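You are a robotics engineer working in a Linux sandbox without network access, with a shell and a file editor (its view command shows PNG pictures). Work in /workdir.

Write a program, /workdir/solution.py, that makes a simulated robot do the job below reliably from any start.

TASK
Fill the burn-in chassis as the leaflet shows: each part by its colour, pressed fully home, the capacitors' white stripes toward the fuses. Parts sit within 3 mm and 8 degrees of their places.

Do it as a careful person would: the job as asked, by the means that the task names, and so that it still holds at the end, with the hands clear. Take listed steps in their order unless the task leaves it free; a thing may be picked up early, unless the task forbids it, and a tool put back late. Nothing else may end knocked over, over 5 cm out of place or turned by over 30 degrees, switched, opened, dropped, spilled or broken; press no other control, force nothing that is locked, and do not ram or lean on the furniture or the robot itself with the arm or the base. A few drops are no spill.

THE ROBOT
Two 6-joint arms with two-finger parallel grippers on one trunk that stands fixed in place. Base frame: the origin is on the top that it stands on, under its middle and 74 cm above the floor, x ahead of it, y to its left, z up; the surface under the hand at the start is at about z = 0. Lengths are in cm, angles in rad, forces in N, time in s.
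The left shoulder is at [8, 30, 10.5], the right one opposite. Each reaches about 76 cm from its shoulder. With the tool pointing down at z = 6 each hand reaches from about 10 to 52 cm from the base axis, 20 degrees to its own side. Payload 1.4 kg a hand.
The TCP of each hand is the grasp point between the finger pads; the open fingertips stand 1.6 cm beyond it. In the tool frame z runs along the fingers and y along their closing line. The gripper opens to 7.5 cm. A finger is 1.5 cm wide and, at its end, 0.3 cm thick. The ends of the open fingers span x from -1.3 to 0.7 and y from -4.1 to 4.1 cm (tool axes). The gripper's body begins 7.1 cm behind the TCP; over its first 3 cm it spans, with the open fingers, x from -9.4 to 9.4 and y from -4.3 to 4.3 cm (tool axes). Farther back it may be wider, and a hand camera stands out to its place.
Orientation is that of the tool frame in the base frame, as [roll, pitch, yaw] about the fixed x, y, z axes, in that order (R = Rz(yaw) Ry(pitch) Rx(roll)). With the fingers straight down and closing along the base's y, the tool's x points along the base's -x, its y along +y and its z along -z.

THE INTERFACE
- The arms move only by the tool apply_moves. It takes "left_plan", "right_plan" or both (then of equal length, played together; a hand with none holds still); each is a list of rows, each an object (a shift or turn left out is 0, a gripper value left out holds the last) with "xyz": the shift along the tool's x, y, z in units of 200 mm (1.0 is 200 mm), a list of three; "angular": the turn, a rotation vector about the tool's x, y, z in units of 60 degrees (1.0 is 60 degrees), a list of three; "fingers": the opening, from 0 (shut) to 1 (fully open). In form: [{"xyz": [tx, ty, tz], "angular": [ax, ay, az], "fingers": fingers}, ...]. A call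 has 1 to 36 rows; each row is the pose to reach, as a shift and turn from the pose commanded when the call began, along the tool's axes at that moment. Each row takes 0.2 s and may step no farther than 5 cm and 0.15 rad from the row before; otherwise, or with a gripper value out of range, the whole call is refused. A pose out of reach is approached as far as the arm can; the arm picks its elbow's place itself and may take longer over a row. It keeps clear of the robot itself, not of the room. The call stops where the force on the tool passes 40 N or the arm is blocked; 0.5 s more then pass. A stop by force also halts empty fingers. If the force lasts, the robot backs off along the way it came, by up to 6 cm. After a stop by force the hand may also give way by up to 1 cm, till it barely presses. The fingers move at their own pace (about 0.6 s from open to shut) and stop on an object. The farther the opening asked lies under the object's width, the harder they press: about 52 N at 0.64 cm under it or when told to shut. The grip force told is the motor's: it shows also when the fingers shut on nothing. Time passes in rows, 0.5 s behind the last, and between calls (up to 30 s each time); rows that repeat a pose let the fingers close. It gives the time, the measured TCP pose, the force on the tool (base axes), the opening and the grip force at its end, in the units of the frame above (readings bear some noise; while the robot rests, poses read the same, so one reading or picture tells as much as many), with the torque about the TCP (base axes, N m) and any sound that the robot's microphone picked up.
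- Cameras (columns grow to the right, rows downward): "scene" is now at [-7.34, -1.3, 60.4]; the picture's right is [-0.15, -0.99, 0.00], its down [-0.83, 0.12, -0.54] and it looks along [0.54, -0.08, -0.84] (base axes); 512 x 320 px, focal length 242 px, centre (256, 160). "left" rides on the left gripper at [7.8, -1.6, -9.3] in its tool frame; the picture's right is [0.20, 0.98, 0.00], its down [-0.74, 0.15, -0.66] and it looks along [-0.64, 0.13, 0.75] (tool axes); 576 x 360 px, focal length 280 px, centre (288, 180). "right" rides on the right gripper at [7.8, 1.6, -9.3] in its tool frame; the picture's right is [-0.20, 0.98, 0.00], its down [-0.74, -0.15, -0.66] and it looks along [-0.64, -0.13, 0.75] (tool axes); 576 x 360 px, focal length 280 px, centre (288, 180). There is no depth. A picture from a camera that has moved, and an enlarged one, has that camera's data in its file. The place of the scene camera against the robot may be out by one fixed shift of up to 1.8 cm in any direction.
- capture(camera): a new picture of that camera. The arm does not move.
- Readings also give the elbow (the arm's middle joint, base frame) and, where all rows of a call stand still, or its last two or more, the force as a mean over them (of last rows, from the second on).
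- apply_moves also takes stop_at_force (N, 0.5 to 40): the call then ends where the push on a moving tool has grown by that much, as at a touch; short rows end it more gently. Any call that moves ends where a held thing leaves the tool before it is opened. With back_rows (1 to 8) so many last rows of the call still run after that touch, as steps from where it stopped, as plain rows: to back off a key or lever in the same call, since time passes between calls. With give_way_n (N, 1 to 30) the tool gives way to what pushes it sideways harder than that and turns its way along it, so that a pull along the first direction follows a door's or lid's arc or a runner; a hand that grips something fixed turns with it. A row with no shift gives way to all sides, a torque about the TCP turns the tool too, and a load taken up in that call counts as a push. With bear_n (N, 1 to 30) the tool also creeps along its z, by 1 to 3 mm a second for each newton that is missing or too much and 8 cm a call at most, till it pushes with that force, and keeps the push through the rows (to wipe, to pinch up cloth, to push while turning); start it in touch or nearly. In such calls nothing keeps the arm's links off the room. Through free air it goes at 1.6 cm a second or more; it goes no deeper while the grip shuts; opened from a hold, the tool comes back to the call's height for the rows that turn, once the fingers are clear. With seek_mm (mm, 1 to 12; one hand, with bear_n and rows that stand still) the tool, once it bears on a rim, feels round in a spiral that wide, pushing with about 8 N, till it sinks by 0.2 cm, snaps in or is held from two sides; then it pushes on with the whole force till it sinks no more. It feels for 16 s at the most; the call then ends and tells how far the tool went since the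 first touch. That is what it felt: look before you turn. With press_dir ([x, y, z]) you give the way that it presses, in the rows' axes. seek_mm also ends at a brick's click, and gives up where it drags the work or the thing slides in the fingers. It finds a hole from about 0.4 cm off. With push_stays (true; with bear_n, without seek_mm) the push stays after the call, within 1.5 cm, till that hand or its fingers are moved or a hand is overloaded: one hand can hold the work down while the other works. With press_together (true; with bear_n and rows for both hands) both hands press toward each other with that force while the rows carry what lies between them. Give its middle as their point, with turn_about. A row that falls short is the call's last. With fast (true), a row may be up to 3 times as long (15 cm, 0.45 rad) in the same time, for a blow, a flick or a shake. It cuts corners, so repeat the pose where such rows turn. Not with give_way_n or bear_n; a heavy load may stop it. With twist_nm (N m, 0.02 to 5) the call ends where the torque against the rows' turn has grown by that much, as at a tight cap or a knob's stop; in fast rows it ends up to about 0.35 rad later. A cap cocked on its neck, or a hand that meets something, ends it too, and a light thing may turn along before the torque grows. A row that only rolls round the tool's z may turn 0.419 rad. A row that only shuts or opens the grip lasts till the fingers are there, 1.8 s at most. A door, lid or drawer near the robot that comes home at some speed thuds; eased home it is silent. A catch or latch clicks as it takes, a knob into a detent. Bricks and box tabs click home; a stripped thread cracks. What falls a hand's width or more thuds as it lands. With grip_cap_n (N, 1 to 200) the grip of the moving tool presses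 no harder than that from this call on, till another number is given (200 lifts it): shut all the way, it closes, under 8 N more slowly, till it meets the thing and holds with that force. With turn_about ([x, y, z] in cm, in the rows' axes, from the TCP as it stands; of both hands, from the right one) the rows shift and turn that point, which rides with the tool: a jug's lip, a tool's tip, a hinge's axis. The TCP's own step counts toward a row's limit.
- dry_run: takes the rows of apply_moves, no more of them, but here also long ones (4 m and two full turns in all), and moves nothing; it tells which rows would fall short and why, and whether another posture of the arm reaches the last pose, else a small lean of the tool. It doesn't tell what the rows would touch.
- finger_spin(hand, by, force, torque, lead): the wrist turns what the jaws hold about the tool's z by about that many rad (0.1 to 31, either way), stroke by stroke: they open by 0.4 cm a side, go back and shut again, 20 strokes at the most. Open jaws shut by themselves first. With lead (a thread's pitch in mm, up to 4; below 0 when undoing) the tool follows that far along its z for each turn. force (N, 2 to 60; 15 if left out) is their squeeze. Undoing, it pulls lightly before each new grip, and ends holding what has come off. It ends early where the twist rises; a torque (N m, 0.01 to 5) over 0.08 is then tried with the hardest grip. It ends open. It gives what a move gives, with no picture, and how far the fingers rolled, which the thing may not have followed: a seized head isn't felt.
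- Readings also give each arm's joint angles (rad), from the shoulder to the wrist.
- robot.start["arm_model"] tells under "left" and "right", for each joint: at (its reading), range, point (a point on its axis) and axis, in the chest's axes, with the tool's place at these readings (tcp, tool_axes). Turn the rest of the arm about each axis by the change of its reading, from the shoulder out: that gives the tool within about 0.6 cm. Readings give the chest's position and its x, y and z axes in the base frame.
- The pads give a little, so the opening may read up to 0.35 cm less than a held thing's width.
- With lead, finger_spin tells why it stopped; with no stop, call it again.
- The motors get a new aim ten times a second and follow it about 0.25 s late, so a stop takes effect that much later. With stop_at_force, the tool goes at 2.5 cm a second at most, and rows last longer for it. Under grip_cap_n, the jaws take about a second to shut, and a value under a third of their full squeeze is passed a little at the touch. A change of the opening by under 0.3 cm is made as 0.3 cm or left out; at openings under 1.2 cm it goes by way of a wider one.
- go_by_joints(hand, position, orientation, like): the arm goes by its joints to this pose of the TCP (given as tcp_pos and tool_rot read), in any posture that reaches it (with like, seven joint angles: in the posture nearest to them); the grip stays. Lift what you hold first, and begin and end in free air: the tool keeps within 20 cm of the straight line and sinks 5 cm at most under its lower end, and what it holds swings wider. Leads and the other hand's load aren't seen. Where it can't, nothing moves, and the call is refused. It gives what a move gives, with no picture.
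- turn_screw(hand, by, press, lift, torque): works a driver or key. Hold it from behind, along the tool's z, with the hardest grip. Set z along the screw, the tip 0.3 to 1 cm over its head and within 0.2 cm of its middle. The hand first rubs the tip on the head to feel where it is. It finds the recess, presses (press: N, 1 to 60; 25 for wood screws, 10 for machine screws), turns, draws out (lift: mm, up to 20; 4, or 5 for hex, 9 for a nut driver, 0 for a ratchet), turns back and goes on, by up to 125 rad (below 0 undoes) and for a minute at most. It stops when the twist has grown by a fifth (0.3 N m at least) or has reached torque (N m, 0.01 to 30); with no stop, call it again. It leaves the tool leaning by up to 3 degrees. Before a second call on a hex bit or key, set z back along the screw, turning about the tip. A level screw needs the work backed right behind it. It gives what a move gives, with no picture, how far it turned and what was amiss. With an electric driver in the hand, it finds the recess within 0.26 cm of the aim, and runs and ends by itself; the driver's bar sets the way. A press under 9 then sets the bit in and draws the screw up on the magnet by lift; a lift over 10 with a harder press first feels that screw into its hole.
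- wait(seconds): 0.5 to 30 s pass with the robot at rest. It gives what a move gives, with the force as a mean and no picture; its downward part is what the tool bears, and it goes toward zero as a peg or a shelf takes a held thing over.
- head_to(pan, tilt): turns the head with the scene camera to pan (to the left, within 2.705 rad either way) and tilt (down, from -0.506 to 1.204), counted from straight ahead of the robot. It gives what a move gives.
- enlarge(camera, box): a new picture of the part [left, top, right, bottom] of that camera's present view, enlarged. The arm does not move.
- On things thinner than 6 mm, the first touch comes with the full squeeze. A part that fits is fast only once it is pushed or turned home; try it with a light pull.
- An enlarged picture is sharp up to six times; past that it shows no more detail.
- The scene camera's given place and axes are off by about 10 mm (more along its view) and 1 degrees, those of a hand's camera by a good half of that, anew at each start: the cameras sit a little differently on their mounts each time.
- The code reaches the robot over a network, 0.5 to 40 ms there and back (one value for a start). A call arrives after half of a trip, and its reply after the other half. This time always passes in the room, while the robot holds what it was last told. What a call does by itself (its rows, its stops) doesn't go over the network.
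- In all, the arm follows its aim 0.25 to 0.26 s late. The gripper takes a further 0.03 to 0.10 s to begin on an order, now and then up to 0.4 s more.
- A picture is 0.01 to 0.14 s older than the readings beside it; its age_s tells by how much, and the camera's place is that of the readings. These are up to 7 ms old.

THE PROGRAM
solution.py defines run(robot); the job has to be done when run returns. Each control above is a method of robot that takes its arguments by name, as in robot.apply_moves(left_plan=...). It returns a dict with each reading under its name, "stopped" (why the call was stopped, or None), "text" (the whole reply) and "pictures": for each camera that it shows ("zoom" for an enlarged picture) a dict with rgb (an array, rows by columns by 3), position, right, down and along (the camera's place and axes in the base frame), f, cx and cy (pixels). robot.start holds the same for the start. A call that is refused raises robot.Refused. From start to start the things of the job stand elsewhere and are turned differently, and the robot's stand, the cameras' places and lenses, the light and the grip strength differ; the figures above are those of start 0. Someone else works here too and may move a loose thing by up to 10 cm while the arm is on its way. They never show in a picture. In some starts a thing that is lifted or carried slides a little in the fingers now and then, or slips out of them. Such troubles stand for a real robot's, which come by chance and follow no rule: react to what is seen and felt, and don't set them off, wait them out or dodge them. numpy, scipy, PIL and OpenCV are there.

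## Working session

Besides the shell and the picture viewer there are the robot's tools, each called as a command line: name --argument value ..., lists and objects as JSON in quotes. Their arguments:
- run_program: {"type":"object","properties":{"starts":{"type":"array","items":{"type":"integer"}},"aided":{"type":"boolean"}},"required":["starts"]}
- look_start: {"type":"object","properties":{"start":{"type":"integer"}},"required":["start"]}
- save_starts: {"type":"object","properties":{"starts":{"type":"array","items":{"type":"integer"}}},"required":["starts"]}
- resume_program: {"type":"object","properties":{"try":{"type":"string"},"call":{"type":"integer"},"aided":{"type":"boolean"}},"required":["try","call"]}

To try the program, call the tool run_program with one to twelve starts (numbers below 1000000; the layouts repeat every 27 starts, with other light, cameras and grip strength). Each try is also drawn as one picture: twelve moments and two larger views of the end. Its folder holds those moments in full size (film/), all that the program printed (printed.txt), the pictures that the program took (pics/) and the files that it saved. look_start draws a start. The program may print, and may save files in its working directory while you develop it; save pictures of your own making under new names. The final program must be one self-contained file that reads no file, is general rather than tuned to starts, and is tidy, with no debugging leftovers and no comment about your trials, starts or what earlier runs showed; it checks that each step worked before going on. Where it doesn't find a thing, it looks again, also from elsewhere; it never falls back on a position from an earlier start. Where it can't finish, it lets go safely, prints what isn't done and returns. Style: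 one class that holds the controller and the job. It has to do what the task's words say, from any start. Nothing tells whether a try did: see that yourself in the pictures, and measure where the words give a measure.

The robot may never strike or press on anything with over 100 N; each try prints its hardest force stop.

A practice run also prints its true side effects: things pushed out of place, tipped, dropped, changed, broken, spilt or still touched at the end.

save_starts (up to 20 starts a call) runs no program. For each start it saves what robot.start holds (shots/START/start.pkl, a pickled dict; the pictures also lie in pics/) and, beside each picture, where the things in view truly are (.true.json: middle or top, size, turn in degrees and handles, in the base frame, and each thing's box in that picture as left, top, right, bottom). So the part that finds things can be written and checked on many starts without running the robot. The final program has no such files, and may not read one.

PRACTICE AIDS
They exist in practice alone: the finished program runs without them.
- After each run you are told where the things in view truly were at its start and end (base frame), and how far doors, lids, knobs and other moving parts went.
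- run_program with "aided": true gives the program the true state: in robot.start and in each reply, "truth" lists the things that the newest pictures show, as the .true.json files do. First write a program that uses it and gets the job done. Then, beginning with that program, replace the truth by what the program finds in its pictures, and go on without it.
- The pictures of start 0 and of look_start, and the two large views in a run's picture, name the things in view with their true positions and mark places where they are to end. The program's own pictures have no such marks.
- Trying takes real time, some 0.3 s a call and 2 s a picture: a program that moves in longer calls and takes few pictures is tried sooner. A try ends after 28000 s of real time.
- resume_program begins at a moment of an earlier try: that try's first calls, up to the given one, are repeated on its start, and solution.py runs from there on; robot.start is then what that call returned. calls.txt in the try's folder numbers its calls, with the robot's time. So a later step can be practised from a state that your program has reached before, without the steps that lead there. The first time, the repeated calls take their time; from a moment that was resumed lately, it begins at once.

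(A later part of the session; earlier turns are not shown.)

```bash
cd /workdir; cat src/70*.py src/90*.py
```

```text
    # ------------------------------------------------------------ picking up and passing on

    def forget(self, part):
        self.loose = [other for other in self.loose if other is not part]

    def locate(self, arm, part):
        """Bring the record of a loose part up to date by the hand's camera."""
        place, bodies = part.pose[:3, 3], self.room + self.screens(arm) + self.loose_bodies(part)
        view = mask_off(self.look(arm, place, 2), bodies)
        found = recognise([view, part.view], place, part.colour, self.supports(place, part), self.rng, part.pose)
        if found is None or length(found.pose[:3, 3] - place) > 3:
            self.forget(part)
            raise RuntimeError("a part is no longer where it was")
        vars(part).update(vars(found))

    def stand_off(self, arm, tool, back):
        """The angles that keep the tool so far back from a pose, or as far as the arm can."""
        angles, margins = self.solve(arm, tool @ shift(np.linspace(-back, -3, 8)[:, None] * EZ))
        return angles[np.argmax(margins > 0.03)]

    def close_on(self, arm, part, tool):
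        """Slide the open fingers over a part, from just in front of it, and shut them."""
        self.glide(arm, tool, 0.6)
        self.steer(arm, tool, GRASP_TOLERANCE, 1)
        miss = gap(np.eye(4), invert(tool) @ self.tool(arm))
        if (abs(miss[:3]) > 0.45).any():
            raise RuntimeError("the fingers did not get round the part")
        grip = squared(part.shape, invert(self.tool(arm)) @ part.pose)
        self.set_fingers(arm, 0)
        if abs(arm.width + 0.08 - grip_widths(part.shape, grip)) > 0.4:
            raise RuntimeError("the fingers did not close on the part")
        return Record(**{**vars(part), "pose": grip})

    def check_grip(self, arm):
        """Look whether the part is between the fingers, and how it sits there."""
        part = arm.held
        view = self.look(arm, (self.tool(arm) @ part.pose)[:3, 3], 1.8)
        view.pose = arm.mount
        fit = fit_held(mask_off(view, finger_bodies(arm.width)), part, arm.width, self.rng)
        if fit.score < 0.05 or fit.share < 0.5:
            raise RuntimeError("the part is not seen in the fingers")
        part.pose = fit.pose

    def lift(self, arm, height):
        """Raise the held part straight up, pulling harder while it sticks."""
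        goal = shift(height * EZ) @ self.tool(arm)
        self.glide(arm, goal, 0.5)
        for force in (8, 16, 24, 32):
            if goal[2, 3] - self.tool(arm)[2, 3] < height / 2:
                return
            self.press(arm, -force)
        raise RuntimeError("the part is stuck")

    def pick(self, plan):
        """Look at the part from close by, take hold of it and lift it."""
        arm, part = plan.arm, plan.part
        kind = part.shape, part.colour
        self.park(self.other(arm))
        for _ in range(3):
            looked = plan.tool
            self.travel(arm, self.stand_off(arm, looked, entry(part.shape, plan.grip) + 3), plan.opening + 1)
            self.locate(arm, part)
            plan = self.plan_pick([arm], [part], plan.socket, looked)
            if plan is None or part.shape is not kind[0] or part.colour != kind[1]:
                raise RuntimeError("the part does not lie as it seemed to")
            if length(gap(looked, plan.tool) * (1, 1, 1, 4, 4, 4)) < 2.5:
                break
        else:
            raise RuntimeError("the part looks different from each side")
        self.set_fingers(arm, plan.opening)
        before = plan.tool @ shift(-(entry(part.shape, plan.grip) + 0.5) * EZ)
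        self.glide(arm, before)
        self.steer(arm, before, GRASP_TOLERANCE)
        bodies = self.room + self.screens(arm) + self.loose_bodies(part)
        if not still_there(mask_off(self.look(arm, part.pose[:3, 3], 1.6), bodies), part):
            self.forget(part)
            raise RuntimeError("a part is no longer where it was")
        arm.held = self.close_on(arm, part, plan.tool)
        self.forget(part)
        self.lift(arm, 2.5)
        self.check_grip(arm)

    def find_offered(self, taker, pose):
        """The pose of the part in the other hand, by this hand's camera."""
        giver = self.other(taker)
        part, view = giver.held, self.look(taker, pose[:3, 3], 1.8)
        own = [moved(body, self.tool(taker)) for body in finger_bodies(taker.width)]
        for _ in range(2):
            hand = [moved(body, pose @ invert(part.pose)) for body in hand_bodies(giver.width, [giver.side])]
            fit = fit_offered(mask_off(view, own + hand), part, pose, self.rng)
            pose = fit.pose
        if fit.matched < 15 or fit.share < 0.3:
            raise RuntimeError("the part is not seen in the other hand")
        part.witnesses.append(fit.seen)
        return pose

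    def hand_over(self, giver, costs):
        """Pass the part to the other hand, by the cheapest of its grips that can be had."""
        taker, shape = self.other(giver), giver.held.shape
        self.park(taker)
        holding, grip = self.plan_meeting(giver, costs)
        self.travel(giver, holding)
        self.check_grip(giver)
        if hand_room(shape, giver.held.pose[None], grip[None])[0, 0] < 0.1:
            raise RuntimeError("the part has slid in the fingers")
        pose = self.tool(giver) @ giver.held.pose
        self.travel(taker, self.stand_off(taker, pose @ invert(grip), 7), grip_widths(shape, grip) + 1.0)
        for back in (2.0, 0.4):
            pose = self.find_offered(taker, pose)
            before = pose @ invert(grip) @ shift(-(entry(shape, grip) + back) * EZ)
            self.glide(taker, before)
        self.steer(taker, before, GRASP_TOLERANCE)
        offered = Record(**{**vars(giver.held), "pose": pose})
        taker.held, giver.held = self.close_on(taker, offered, pose @ invert(grip)), None
        self.release(giver, -self.tool(giver)[:3, 2] * 4.5)
        self.check_grip(taker)
        self.park(giver)

    def release(self, arm, way):
        """Open the fingers a little and take them away."""
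        self.relax(arm)
        self.set_fingers(arm, arm.width + 0.8)
        arm.held = None
        self.glide(arm, shift(way) @ self.tool(arm), 0.7)

    def put_down(self, arm):
        """Lay the held part down on a free place."""
        part, bodies = arm.held, self.obstacles(arm)
        places = self.rng.uniform((-24, -32, 0), (12, 32, 0), (600, 3))
        places[:, 2] = BOARD_TOP * (distance(FIXTURES[1:2], places) < 0)
        places = places[distance(bodies[2:], places + EZ, 6) > 4.5]
        places = places[abs(distance(FIXTURES[1:2], places * (1, 1, 0) - EZ * 0.5)) > 0.45]
        spins = about(EZ, self.rng.uniform(-np.pi, np.pi, len(places))) @ turn(
            self.rng.normal(size=places.shape) * 0.25) @ DOWN
        points = np.concatenate([finger_points(arm.width)] + [body.points for body in part_bodies(part)])
        lowest = (spins[:, 2] @ points.T).min(1)
        tools = rigid(spins, places + (0.1 - lowest)[:, None] * EZ)
        angles, margins = self.solve(arm, np.array([shift(3 * EZ) @ tools, tools]))
        fine = np.flatnonzero((margins.min(0) > 0.05) & (self.headroom(arm, angles[0], bodies, 4) > 2))
        if not len(fine):
            raise RuntimeError("there is no free place for the part")
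        poses = tools[fine] @ part.pose
        best = fine[np.argmin(poses[:, 2, 3] - places[fine, 2] - 0.02 * poses[:, 0, 3])]
        self.travel(arm, angles[0, best])
        self.glide(arm, tools[best], 0.5)
        self.release(arm, 4 * EZ)

    # ------------------------------------------------------------ seating

    def sight_chassis(self, arm, doubt=0.3):
        """A view from a hand over the chassis, set in its true place by the sockets."""
        view = self.look(arm)
        bodies = self.room[len(FIXTURES):] + self.loose_bodies() + self.screens(arm)
        fit = fit_chassis(mask_off(view, bodies), self.rng, doubt)
        if fit is None:
            raise RuntimeError("the sockets are not seen")
        view.pose = fit.camera
        return view

    def sight_pins(self, arm, bias):
        """The true pose of the tool, and that of the pins' tips in its frame."""
        view, part = self.sight_chassis(arm), arm.held
        tool, view.pose = view.pose @ invert(arm.mount), arm.mount
        fit = refine_held(mask_off(view, finger_bodies(arm.width)), part, part.pose)
        if fit.share < 0.6 or apart(part.shape, fit.pose, part.pose) > 0.2:
            self.check_grip(arm)
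        else:
            part.pose = fit.pose
        return tool, shift(bias) @ part.pose @ shift(part.shape.tips.mean(0))

    def sinking(self, arm, angles, tips, depth):
        """The step of the shoulder alone that takes the pins so far down."""
        rate = np.diff((self.tool(arm, angles + np.outer((0, 0.01), SHOULDER)) @ tips)[:, 2, 3]) / 0.01
        return -depth / rate * SHOULDER

    def line_up(self, arm, socket, bias):
        """Hold the pins over their holes, so that lowering the arm from its shoulder takes them in."""
        shape = arm.held.shape
        touch = home_pose(socket) @ shift(shape.half[2] * EZ)
        for allowed in np.linspace(0.04, 0.08, 7):
            tool, tips = self.sight_pins(arm, bias)
            drift = self.tool(arm) @ invert(tool)
            height = (tool @ tips)[2, 3] - SOCKET_TOP
            landing = invert(drift) @ self.tool(arm, arm.angles + self.sinking(arm, arm.angles, tips, height)) @ tips
            pins = shape.tips * (1, 1, 0)
            miss = length((carry(landing, pins) - carry(touch, pins))[:, :2]).max()
            if miss < allowed and height < HOVER + 0.5 and landing[2, 2] < -0.997:
                break
            angles, margin = self.solve(arm, drift @ touch @ invert(tips))
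            if margin < -0.03:
                raise RuntimeError("the socket is out of reach with this grip")
            goal = self.tool(arm, angles - self.sinking(arm, angles, tips, HOVER)) @ tips
            step = self.best_step(arm, tips, goal, SEAT_TOLERANCE)
            self.drive(arm, np.linspace(arm.angles, arm.angles + step, 4)[1:])
            self.relax(arm)
        return tips, height

    def press(self, arm, force):
        """Push the held part straight down with this force for a moment, then ease off."""
        point = carry(forward(arm.chain, arm.q)[0] @ arm.held.pose, arm.held.shape.tips).mean(0)
        give = -jacobian(arm.chain, arm.q, point)[2] / STIFFNESS
        forces = np.r_[np.linspace(0, force, int(abs(force) / 3) + 2), [force] * 4, np.linspace(force, 0, 5)]
        try:
            self.play(arm, arm.aim + forces[1:, None] * give)
        except RuntimeError:
            pass  # the robot has eased off by itself; what the push did is looked at next

    def enter(self, arm, socket):
        """Get the pins into their holes."""
        bias = np.zeros(3)
        for _ in range(5):
            tips, height = self.line_up(arm, socket, bias)
            step = self.sinking(arm, arm.angles, tips, height + 0.7)
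            self.drive(arm, np.linspace(arm.angles, arm.angles + step, 9)[1:])
            self.press(arm, 12)
            tool, tips = self.sight_pins(arm, bias)
            depth, low = SOCKET_TOP - (tool @ tips)[2, 3], self.tool(arm)[2, 3]
            if depth > 0.4:
                return
            step = self.sinking(arm, arm.angles, tips, -HOVER)
            self.drive(arm, np.linspace(arm.angles, arm.angles + step, 4)[1:])
            self.relax(arm)
            if self.tool(arm)[2, 3] < low + HOVER / 3:
                return  # the holes hold the pins back
            # The pins stood on the socket, which tells how far they are from the camera.
            sight = tips[:3, 3] - arm.mount[:3, 3]
            bias = (bias + sight * depth / (tool[2, :3] @ sight)).clip(-0.25, 0.25)
        raise RuntimeError("the pins do not find their holes")

    def proudness(self, arm, part, socket):
        """How far the part in the socket stands above its place, by the hand's camera."""
        view = self.sight_chassis(arm)
        tool = view.pose @ invert(arm.mount)
        bodies = self.room[len(FIXTURES):] + [moved(body, tool) for body in finger_bodies(arm.width)]
        return seated_height(mask_off(view, bodies), part, socket)

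    def seat(self, arm, socket):
        """Put the held part into the socket, press it home and let go."""
        part, home = arm.held, home_pose(socket)
        self.park(self.other(arm))
        for height in (2.0, 0.4):
            costs = self.direct_costs(arm, part.shape, part.pose[None], socket)[:, 0]
            if costs.min() >= NEVER:
                raise RuntimeError("the part cannot be seated with this grip")
            part.pose = part.pose @ twins(part.shape)[costs.argmin()]
            tool = shift((KINDS[part.shape.name].pin + HOVER + height) * EZ) @ home @ invert(part.pose)
            self.travel(arm, self.solve(arm, tool)[0])
            if height > 1:
                self.learn(arm, self.sight_chassis(arm, 0.6).pose)
                self.check_grip(arm)
        self.relax(arm)
        self.enter(arm, socket)
        for force in (27, 31, 34):
            height = (self.tool(arm) @ part.pose)[2, 3] - home[2, 3]
            self.glide(arm, shift(-height * EZ) @ self.tool(arm), 0.2)
            self.press(arm, force)
            if self.proudness(arm, part, socket) < 0.12:
                break
        else:
            raise RuntimeError("the part does not go home")
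        self.release(arm, 3 * EZ)
        if self.proudness(arm, part, socket) > 0.2:
            raise RuntimeError("the part did not stay home")
        part.pose = home
        self.placed[socket] = part
        self.room.append(moved(part.shape.body, home))

    # ------------------------------------------------------------ the job

    def deliver(self, arm, socket):
        """Pass the held part from hand to hand until it can be seated, and seat it."""
        for _ in range(5):
            shape, grip = arm.held.shape, arm.held.pose[None]
            onward = self.relay_costs(arm, shape, grip, socket)[0]
            if self.direct_costs(arm, shape, grip, socket).min() < min(onward.min(), NEVER):
                return self.seat(arm, socket)
            self.hand_over(arm, onward)
            arm = self.other(arm)
        raise RuntimeError("no grip was found that seats the part")

    def spares(self, socket):
        """The loose parts that belong in the socket."""
        return [part for part in self.loose
                if part.shape.name == SOCKETS[socket][0] and part.colour == self.wanted[socket]]

    def search(self, socket):
        """Plan how to fill the socket; where that fails, look again, from ever more places."""
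        stops = [None, None] + [part.pose[:3, 3] for part in self.loose if part.colour == self.wanted[socket]]
        for i, place in enumerate(stops + list(TOUR)):
            if i == 1:
                self.survey()
            if place is not None:
                self.look_closer(place)
            plan = self.plan_pick(self.arms, self.spares(socket), socket)
            if plan:
                return plan
        return None

    def look_closer(self, place):
        """Look at a place on the table with a hand's camera."""
        for arm in sorted(self.arms, key=lambda arm: arm.side * place[1]):
            self.park(self.other(arm))
            sights = self.sights(arm, place, 18, 28, 3.5)
            if len(sights):
                self.travel(arm, sights[np.argmin(length(sights - arm.angles))])
                self.loose = [part for part in self.loose if length(part.pose[:3, 3] - place) > 1]
                return self.collect(arm, self.look(arm))

    def recover(self):
        """After a setback, get both hands into free air, with the part if it is still held."""
        for arm in sorted(self.arms, key=lambda arm: arm.held is not None):
            try:
                if arm.held and arm.width < 0.6:
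                    arm.held = None
                if arm.held is None and arm.opening < 0.5:
                    self.set_fingers(arm, arm.width + 0.8)
                cramped = self.headroom(arm, arm.angles[None], self.obstacles(arm), arm.width)[0] < 1.5
                if cramped and arm.held:
                    self.lift(arm, 2.5)
                elif cramped:
                    self.glide(arm, self.tool(arm) @ shift(-3.5 * EZ), 0.5)
                if arm.held is None:
                    self.park(arm)
            except RuntimeError as setback:
                print("Setback in backing off:", setback)
        if not any(arm.held for arm in self.arms):
            self.survey()

    def fill(self, name):
        """Fill the sockets for one kind of part; gives whether all of them are filled."""
        sockets = [socket for socket in SOCKETS if SOCKETS[socket][0] == name and socket not in self.placed]
        setbacks = holding = 0
        while sockets and setbacks < 14:
            arm = next((arm for arm in self.arms if arm.held), None)
            try:
                if arm and holding > 2:
                    self.put_down(arm)
                    self.survey()
                elif arm:
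                    self.check_grip(arm)
                    self.deliver(arm, sockets[0])
                else:
                    holding, plan = 0, self.search(sockets[0])
                    if plan is None:
                        sockets.append(sockets.pop(0))
                        setbacks += 4
                        continue
                    plan.part.misses += 1
                    self.pick(plan)
                    self.deliver(plan.arm, sockets[0])
            except (RuntimeError, self.robot.Refused) as setback:
                print(f"Setback with {sockets[0]}:", setback)
                setbacks, holding = setbacks + 1, holding + 1
                self.recover()
            sockets = [socket for socket in sockets if socket not in self.placed]
        return not sockets

    def prepare(self):
        """Find the chassis, the leaflet and the parts, and learn where the hands truly are."""
        for arm in self.arms:
            self.anchor(arm)
        for arm in self.arms:
            self.park(arm)
        self.find_chassis()
        self.read_leaflet()
        self.survey()
        for arm in self.arms:
            self.find_mount(arm)
            self.calibrate(arm)
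            self.park(arm)

    def work(self):
        """Do the job in the leaflet's order, and leave with the hands empty and clear."""
        try:
            self.prepare()
            for name in KINDS:
                self.fill(name)
        except (RuntimeError, self.robot.Refused) as setback:
            print("Cannot go on:", setback)
        for arm in self.arms:
            try:
                if arm.held:
                    self.put_down(arm)
                self.park(arm)
            except (RuntimeError, self.robot.Refused) as setback:
                print(f"The {arm.name} hand is not clear:", setback)
        missing = [socket for socket in SOCKETS if socket not in self.placed]
        print("Not filled: " + ", ".join(missing) if missing else "All parts are home.")


def run(robot):
    ChassisFiller(robot).work()
```

```bash
cd /workdir; cat dev/trace.py dev/harness.py dev/store.py dev/f1.py dev/lib.py dev/mk.sh dev/ed.py dev/x1.py dev/t6.py
```

```text
# ---- dev tracing of the whole job
def gd(g): return 'lean%4.0f roll%4.0f at %s'%(np.degrees(np.arctan2(g[0,2],g[2,2])),np.degrees(np.arctan2(g[1,0],g[1,1])),g[:3,3])
def truth_of(part,pose,j):
    if not SPY.truth: return ''
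    org=j.__dict__.get('_org')
    c=[t for t in SPY.truth if part.colour in t['name'] and part.shape.name in t['name']]
    if not c or org is None: return ''
    k=KINDS[part.shape.name]; mid=carry(pose,[[0,0,k.pin/2]])[0]+org
    P=np.array([t['centre'] for t in c],float); return 'err %s'%(mid-P[length(P-mid).argmin()])
def trace(j,keep=False):
    C=ChassisFiller; G=globals()
    def wrap(name,pre=None,post=None):
        f=getattr(C,name)
        def g(self,*a,**k):
            if pre: pre(*a,**k)
            r=f(self,*a,**k)
            if post: post(r,*a,**k)
            return r
        setattr(C,name,g)
    def wrapf(name,post):
        f=G[name]
        def g(*a,**k):
            r=f(*a,**k); post(r,*a,**k); return r
        G[name]=g
    def record(name):
        f=G[name]
        def g(*a,**k):
            args=pack([x for x in a if not isinstance(x,np.random.Generator)]); r=f(*a,**k)
            out=r.pose if hasattr(r,'pose') else r
            note(name,args=args,out=out,truth=SPY.truth,org=j.__dict__.get('_org'),tools=[j.tool(x) for x in j.arms],widths=[x.width for x in j.arms]); return r
        G[name]=g
    for name in ('fit_held','fit_offered','recognise','seated_height'): record(name)
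    def org():
        c=invert(j.stand)[:2,3]; cand=np.array([(37.5,-6),(37.5,-11),(37.5,-16),(32.5,-21),(32.5,-11),(32.5,-16),(32.5,-6),(37.5,-21)]); j._org=np.r_[cand[length(cand-c).argmin()],0]
    wrap('find_chassis',post=lambda r:org())
    wrap('prepare',post=lambda r:say('prepared',[(p.colour[:3],p.shape.name[:3],'%.2f'%(p.merit/p.shape.area)) for p in j.loose]))
    wrap('survey',post=lambda r:say('survey',len(j.loose)))
    wrap('look_closer',pre=lambda p:say('look_closer',p))
    def ck(tag):
        j._c=j.__dict__.get('_c',0)+1; dump(j,f's{SPY.n}.pkl'); return tag
    wrap('pick',pre=lambda p:say(ck('PICK'),p.socket,p.arm.name,p.part.colour,p.part.pose[:3,3],'cost %.2f onward %.2f'%(p.cost,p.onward),gd(p.grip),'tilt %.0f open %.1f'%(np.degrees(np.arccos(-p.tool[2,2])),p.opening)))
    wrap('locate',post=lambda r,arm,p:say('  located',p.colour,p.shape.name,p.pose[:3,3],p.pose[:3,2],'m %.2f'%(p.merit/p.shape.area),truth_of(p,p.pose,j)))
    wrap('close_on',post=lambda r,arm,p,tool:say('  closed',arm.name,'w %.2f'%arm.width,gd(r.pose),'miss',gap(np.eye(4),invert(tool)@j.tool(arm))[:3]))
    wrapf('fit_held',lambda r,view,p,w,rng:say('  held',gd(r.pose),'score %.2f share %.2f moved %.2f'%(r.score,r.share,apart(p.shape,r.pose,p.pose))))
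    wrap('check_grip',post=lambda r,arm:(lambda t:t and say('      ',t))(truth_of(arm.held,j.tool(arm)@arm.held.pose,j)))
    wrap('hand_over',pre=lambda g,c:say(ck('PASS'),g.name,'cost %.2f'%c.min()))
    wrap('plan_meeting',post=lambda r,g,c:say('  meeting',r[0],gd(r[1]),'room %.2f'%hand_room(g.held.shape,g.held.pose[None],r[1][None])[0,0]))
    wrap('find_offered',post=lambda r,t,p:say('  offered',gap(p,r)*[1,1,1,57,57,57]))
    wrap('seat',pre=lambda arm,s:say(ck('SEAT'),s,arm.name,gd(arm.held.pose)),post=lambda r,arm,s:say('DONE',s,truth_of(j.placed[s],home_pose(s),j)))
    def pins(r,arm,bias):
        P=r[0]@r[1]; s=min(SOCKETS,key=lambda s:length(P[:2,3]-SOCKETS[s][1:])); T=home_pose(s)@shift(arm.held.shape.half[2]*EZ)
        say('    pins',gap(T,P)*[10,10,10,57,57,57],'grip',arm.held.pose[:3,3],truth_of(arm.held,r[0]@shift(bias)@arm.held.pose,j))
    wrap('sight_pins',post=pins)
    wrap('press',pre=lambda arm,f:say('  press',f))
    wrap('proudness',post=lambda r,arm,p,s:say('  proud %.2f'%r,'kin %.2f'%((j.tool(arm)@p.pose)[2,3]-home_pose(s)[2,3]),truth_of(p,home_pose(s),j)))
    wrap('put_down',pre=lambda arm:say(ck('PUT'),arm.name))
    G['print']=lambda *a:say('**',*a)


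# ---- dev harness
import time,traceback,sys,os,copy,builtins
np.set_printoptions(suppress=True,linewidth=220,precision=2)
OUT=open('out.txt','w'); VIS=open('vis.pkl','wb')
class Halt(BaseException): pass
class Spy:
    def __init__(s,r): s._r=r; s.start=r.start; s.Refused=r.Refused; s.n=0; s.limit=10**6; s.last=r.start; s.t=r.start.get('time_s',0); s.truth=r.start.get('truth')
    def __getattr__(s,k):
        f=getattr(s._r,k)
        def g(**kw):
            if s.n>=s.limit: raise Halt()
            r=f(**kw); s.n+=1; s.last=r; s.t=r.get('time_s',s.t); s.truth=r.get('truth') or s.truth
            if r.get('stopped') or 'reach' in r['text'] or 'would' in r['text'] or 'sound' in r['text']: say('  !!',k,r.get('stopped'),[l[:150] for l in r['text'].split('\n') if 'row' in l and not r.get('stopped') or 'sound' in l])
            return r
        return g
SPY=None
def say(*a): builtins.print(f'[{SPY.n:4d} {SPY.t:6.1f}]',*a,file=OUT,flush=True)
def make_view(picture,pose,gains):
    v=_make_view(picture,pose,gains); v.n=SPY.n; v.gains=gains; return v
def witness(view,shape,colour,pose):
    w=_mkwitness(view,shape,colour,pose); w.colour=colour; return w
def make(robot,state=None,runs=()):
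    global SPY
    SPY=Spy(robot)
    if state is None: return ChassisFiller(SPY)
    j=restore(state,SPY,runs); SPY.n=j.__dict__.pop('_n'); return j
def dump(j,name): open(name,'wb').write(pack({k:v for k,v in j.__dict__.items() if k!='robot'}|{'_n':SPY.n,'tables':{}}))
def note(kind,**k): pickle.dump((kind,SPY.n,pack(k)),VIS); VIS.flush()
def guard(j,f):
    try: f()
    except Halt: say('HALT')
    except Exception: say(traceback.format_exc()[-1200:])
    say('cpu %.0f'%time.process_time()); dump(j,'end.pkl')


# ---- dev: compact pickles; views are rebuilt from the pictures of the runs in RUNS
import pickle,glob,json,zlib,io,functools
RUNS=[]
@functools.lru_cache(8)
def _index(run):
    calls=[int(l.split()[0]) for l in open(f'/workdir/runs/{run}/calls.txt') if l.split()[-1] in('enlarge','capture')]
    fs=sorted((f for f in glob.glob(f'/workdir/runs/{run}/pics/*.png') if not f.split('/')[-1].startswith('000')),key=lambda f:int(f.split('/')[-1].split('_')[0]))
    return dict(zip(calls[len(calls)-len(fs):],fs))
def _view(n,pose,gains,depth):
    f=next(_index(r)[n] for r in RUNS if n in _index(r)); p=json.load(open(f[:-4]+'.json')); p['rgb']=cv2.imread(f)[...,::-1]
    v=_make_view(p,pose,gains); v.n=n; v.gains=gains
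    v.depth=cv2.resize(np.frombuffer(zlib.decompress(depth),np.float16).reshape(v.size[::-1]//2).astype(np.float32),tuple(v.size),interpolation=cv2.INTER_NEAREST); return v
def _witness(view,name,colour,pose):
    w=_mkwitness(view,SHAPES[name],colour,pose); w.colour=colour; return w
def _shape(name): return SHAPES[name]
_make_view=make_view; _mkwitness=witness
class Pk(pickle.Pickler):
    def persistent_id(s,o):
        if type(o) is Record:
            d=vars(o)
            if 'hsv' in d: return ('_view',(o.n,o.pose,o.gains,zlib.compress(o.depth[::2,::2].astype(np.float16).tobytes(),1)))
            if 'maps' in d: return ('_witness',(o.view,o.shape.name,o.colour,o.pose))
            if 'pieces' in d and o.name in SHAPES: return ('_shape',(o.name,))
class Un(pickle.Unpickler):
    def persistent_load(s,p): return globals()[p[0]](*p[1])
def pack(o): b=io.BytesIO(); Pk(b,4).dump(o); return b.getvalue()
def unpack(b): return Un(io.BytesIO(b)).load()
def records(run):
    RUNS[:]=[run]; f=open(f'/workdir/runs/{run}/vis.pkl','rb')
    while True:
        try: yield pickle.load(f)
        except EOFError: return
def restore(path,robot=None,runs=()):
    RUNS[:]=[path.split('/')[0],*runs]; j=ChassisFiller.__new__(ChassisFiller); j.__dict__.update(unpack(open('/workdir/runs/'+path,'rb').read())); j.robot=robot; return j
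def run(robot):
    j=make(robot); trace(j); SPY.limit=420
    order=list(KINDS); k=int(np.random.default_rng().integers(4)); k={(37,-6):0}.get(0,k)
    def go():
        j.prepare()
        while True:
            before=len(j.placed)
            for name in order[k:]+order[:k]:
                keep=dict(SOCKETS); s=next(s for s in SOCKETS if SOCKETS[s][0]==name and s not in j.placed)
                one(j,s)
            if len(j.placed)==before: break
    guard(j,go)
def one(j,socket):
    setbacks=holding=0
    while socket not in j.placed and setbacks<3:
        arm=next((a for a in j.arms if a.held),None)
        try:
            if arm: j.check_grip(arm); j.deliver(arm,socket)
            else:
                plan=j.plan_pick(j.arms,j.spares(socket),socket)
                if plan is None: say('NOPLAN',socket); return
                plan.part.misses+=1; j.pick(plan); j.deliver(plan.arm,socket)
        except RuntimeError as e: say('** Setback',socket,e); setbacks+=1; j.recover()
    for a in j.arms:
        if a.held: j.put_down(a); j.survey()
import glob,sys,pickle,time
sys.path.insert(0,'/workdir/dev')
open('/tmp/all.py','w').write(''.join(open(_f).read() for _f in sorted(glob.glob('/workdir/src/*.py')))); exec(compile(open('/tmp/all.py').read(),'/tmp/all.py','exec'))
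from data import pics
from mont import mont
np.set_printoptions(suppress=True,linewidth=200,precision=2)
def overlay(view,shape,pose,img=None,col=(255,0,255),k=1):
    if img is None: img=cv2.resize((view.rgb[...,::-1]*255).clip(0,255).astype(np.uint8),None,fx=k,fy=k,interpolation=cv2.INTER_CUBIC)
    P,n=outline(view,shape,pose); uv,z=project(view,P)
    if len(uv):
        vis=z<lookup(view.depth,uv[None])[0]+.3
        for p,v in zip((uv+.5)*k-.5,vis): cv2.circle(img,tuple(int(x) for x in (p*8).round()),6,col if v else (120,120,120),-1,cv2.LINE_AA,3)
    if shape.name!='chassis':
        kd=KINDS[shape.name]
        for x,y,_,_ in kd.pins:
            a=(project(view,carry(pose,[[x,y,kd.half[2]],[x,y,kd.half[2]+kd.pin]]))[0]+.5)*k-.5; cv2.line(img,*[tuple(int(t) for t in (p*8).round()) for p in a],(0,255,0),1,cv2.LINE_AA,3)
    return img
def wire(view,bodies,img,k=1,col=(0,255,255)):
    for b in bodies:
        P=b.points; on=np.abs(P@b.planes[:,:3].T+b.planes[:,3])<2e-3
        for i in range(len(P)):
            for j in range(i):
                if (on[i]&on[j]).sum()>=2:
                    uv,z=project(view,P[[i,j]])
                    if z.min()>1: cv2.line(img,*[tuple(int(t) for t in ((p+.5)*k-.5).round().clip(-9999,9999)) for p in uv],col,1,cv2.LINE_AA)
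    return img
def readT(s,h): return rigid(Rotation.from_euler('xyz',s[h+'_tool_rot']).as_matrix(),s[h+'_tcp_pos'])
def bgr(p,k=1): return cv2.resize(p['rgb'][...,::-1].copy(),None,fx=k,fy=k,interpolation=cv2.INTER_CUBIC)
def load(path,robot=None):
    j=ChassisFiller.__new__(ChassisFiller); j.__dict__.update(pickle.load(open('/workdir/runs/'+path,'rb'))); j.robot=robot; return j
import json
from mont import picfile
def oldview(run,n,pose,gains):
    f=picfile(run,n); p=json.load(open(f[:-4]+'.json')); p['rgb']=cv2.imread(f)[...,::-1]
    if 'f' not in p: print(p.keys())
    return make_view(p,pose,gains)
def G(lean,roll,at): return rigid(about(EY,np.radians(lean))@about(EZ,np.radians(roll)),at)
def gd(g): return 'lean%4.0f roll%4.0f at %s'%(np.degrees(np.arctan2(g[0,2],g[2,2])),np.degrees(np.arctan2(g[1,0],g[1,1])),g[:3,3])
exec(open('/workdir/dev/store.py').read())
#!/bin/bash
cd /workdir; if [ -z "$1" ]; then cat src/*.py > solution.py; else cat src/*.py dev/store.py dev/harness.py "$@" > solution.py; fi; python3 -m py_compile solution.py
def sub(f,a,b,n=1):
    f='/workdir/'+f; s=open(f).read(); assert a in s,(f,a); open(f,'w').write(s.replace(a,b,n))
def redef(f,name,new):
    """replace the def of this name (function or method) by new text"""
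    import re
    f='/workdir/'+f; s=open(f).read(); m=re.search(r'^( *)def '+name+r'\(',s,re.M); assert m,(f,name)
    ind=len(m.group(1)); e=re.compile(r'\n+(?= {0,%d}\S)'%ind).search(s,m.end()); end=e.start() if e else len(s.rstrip('\n'))
    open(f,'w').write(s[:m.start()]+new.strip('\n')+s[end:])
def run(robot):
    j=make(robot,'025_start16/s85.pkl'); SPY.n=100; j.read(robot.start); arm=j.arms[1]; j.anchor(arm)
    home=home_pose('J1'); part=arm.held
    def rep(tag):
        t=[t for t in SPY.truth if ('link' in t['name'] and t['centre'][2]>4) or 'chassis' in t['name']]
        say(tag,'tip',(carry(j.tool(arm),[[0,0,TIP]])[0]-home[:3,3]-1.29*EZ)*10,'F',arm.force,'M',SPY.last.get('right_ft_torque'),[(x['centre'],x['yaw'],x.get('tilt')) for x in t])
        L.append((arm.q,arm.aim,arm.force,SPY.last.get('right_ft_torque')))
    L=[]
    def go():
        rep('start')
        j.release(arm,2.8*EZ); rep('released')
        j.set_fingers(arm,0)
        T=j.tool(arm); goal=rigid(T[:3,:3],home[:3,3]+(1.29+1.1)*EZ)@shift(-TIP*EZ)
        j.steer(arm,goal,GRASP_TOLERANCE/2,3); j.relax(arm); j.look(arm); rep('over')
        j.glide(arm,shift(-0.6*EZ)@goal,.2); j.relax(arm); rep('down')
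        for f in (6,10,14,18,22,26,30,34,34,20,8,0):
            point=carry(forward(arm.chain,arm.q)[0],[[0,0,TIP]])[0]; give=-jacobian(arm.chain,arm.q,point)[2]/STIFFNESS
            goal=arm.q+f*give
            j.play(arm,np.r_[np.linspace(arm.aim,goal,3)[1:],[goal]*3]); rep(f)
        j.look(arm)
    guard(j,go); pickle.dump(L,open('L.pkl','wb'))
exec(open('/workdir/dev/lib.py').read())
ims=[]
for run in sys.argv[1:]:
    j=load(run+'/pre.pkl'); V=pickle.load(open(f'/workdir/runs/{run}/views.pkl','rb')); j.loose=[]; it=iter(V['tiles']); t0=time.time(); calls=[]
    def look(eye,target,zoom):
        if zoom==2: return make_view(next(it),j.head.pose,j.head.gains)
        vs=[make_view(p,j.head.pose,j.head.gains) for p in V['zooms']]; d=[length(project(v,target)[0]-v.size/2) for v in vs]; calls.append(round(min(d))); return vs[np.argmin(d)]
    j.look=look; j.park=lambda a:None; j.survey(); print(run,len(j.loose),calls,'t %.1f'%(time.time()-t0)); pickle.dump(j.loose,open(f'/tmp/loose_{run}.pkl','wb'))
    for t in V['T']:
        p=min(j.loose,key=lambda p:length(p.pose[:3,3]-t['c'])); X=p.pose; S=p.shape; v=p.view; e=X[:3,3]+X[:3,2]*KINDS[S.name].pin/2-t['c']; tilt=np.degrees(np.arccos(-X[2,2]))
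        okk=S.name in t['name'] and p.colour in t['name']
        if not okk or length(e)>.4 or abs(tilt-t['tilt'])>8 or p.merit<4: print(len(ims),okk,p.colour[:3],S.name[:4],t['tilt'],(t['yaw']+270)%360-180,e,f'tilt {tilt:3.0f} pin {np.degrees(np.arctan2(X[1,2],X[0,2])):4.0f} m {p.merit:.1f}')
        im=overlay(v,S,X); u,z=project(v,t['c']); r=3.6*v.f/z; M=np.array([[r/60,0,u[0]-r],[0,r/60,u[1]-r]]); im=cv2.warpAffine(im,M,(120,120),flags=cv2.WARP_INVERSE_MAP|cv2.INTER_AREA); cv2.putText(im,str(len(ims)),(2,12),0,.45,(0,255,255)); ims.append(im)
while len(ims)%9: ims.append(ims[0]*0)
cv2.imwrite('/tmp/a.png',np.vstack([np.hstack(ims[i:i+9]) for i in range(0,len(ims),9)]))
```

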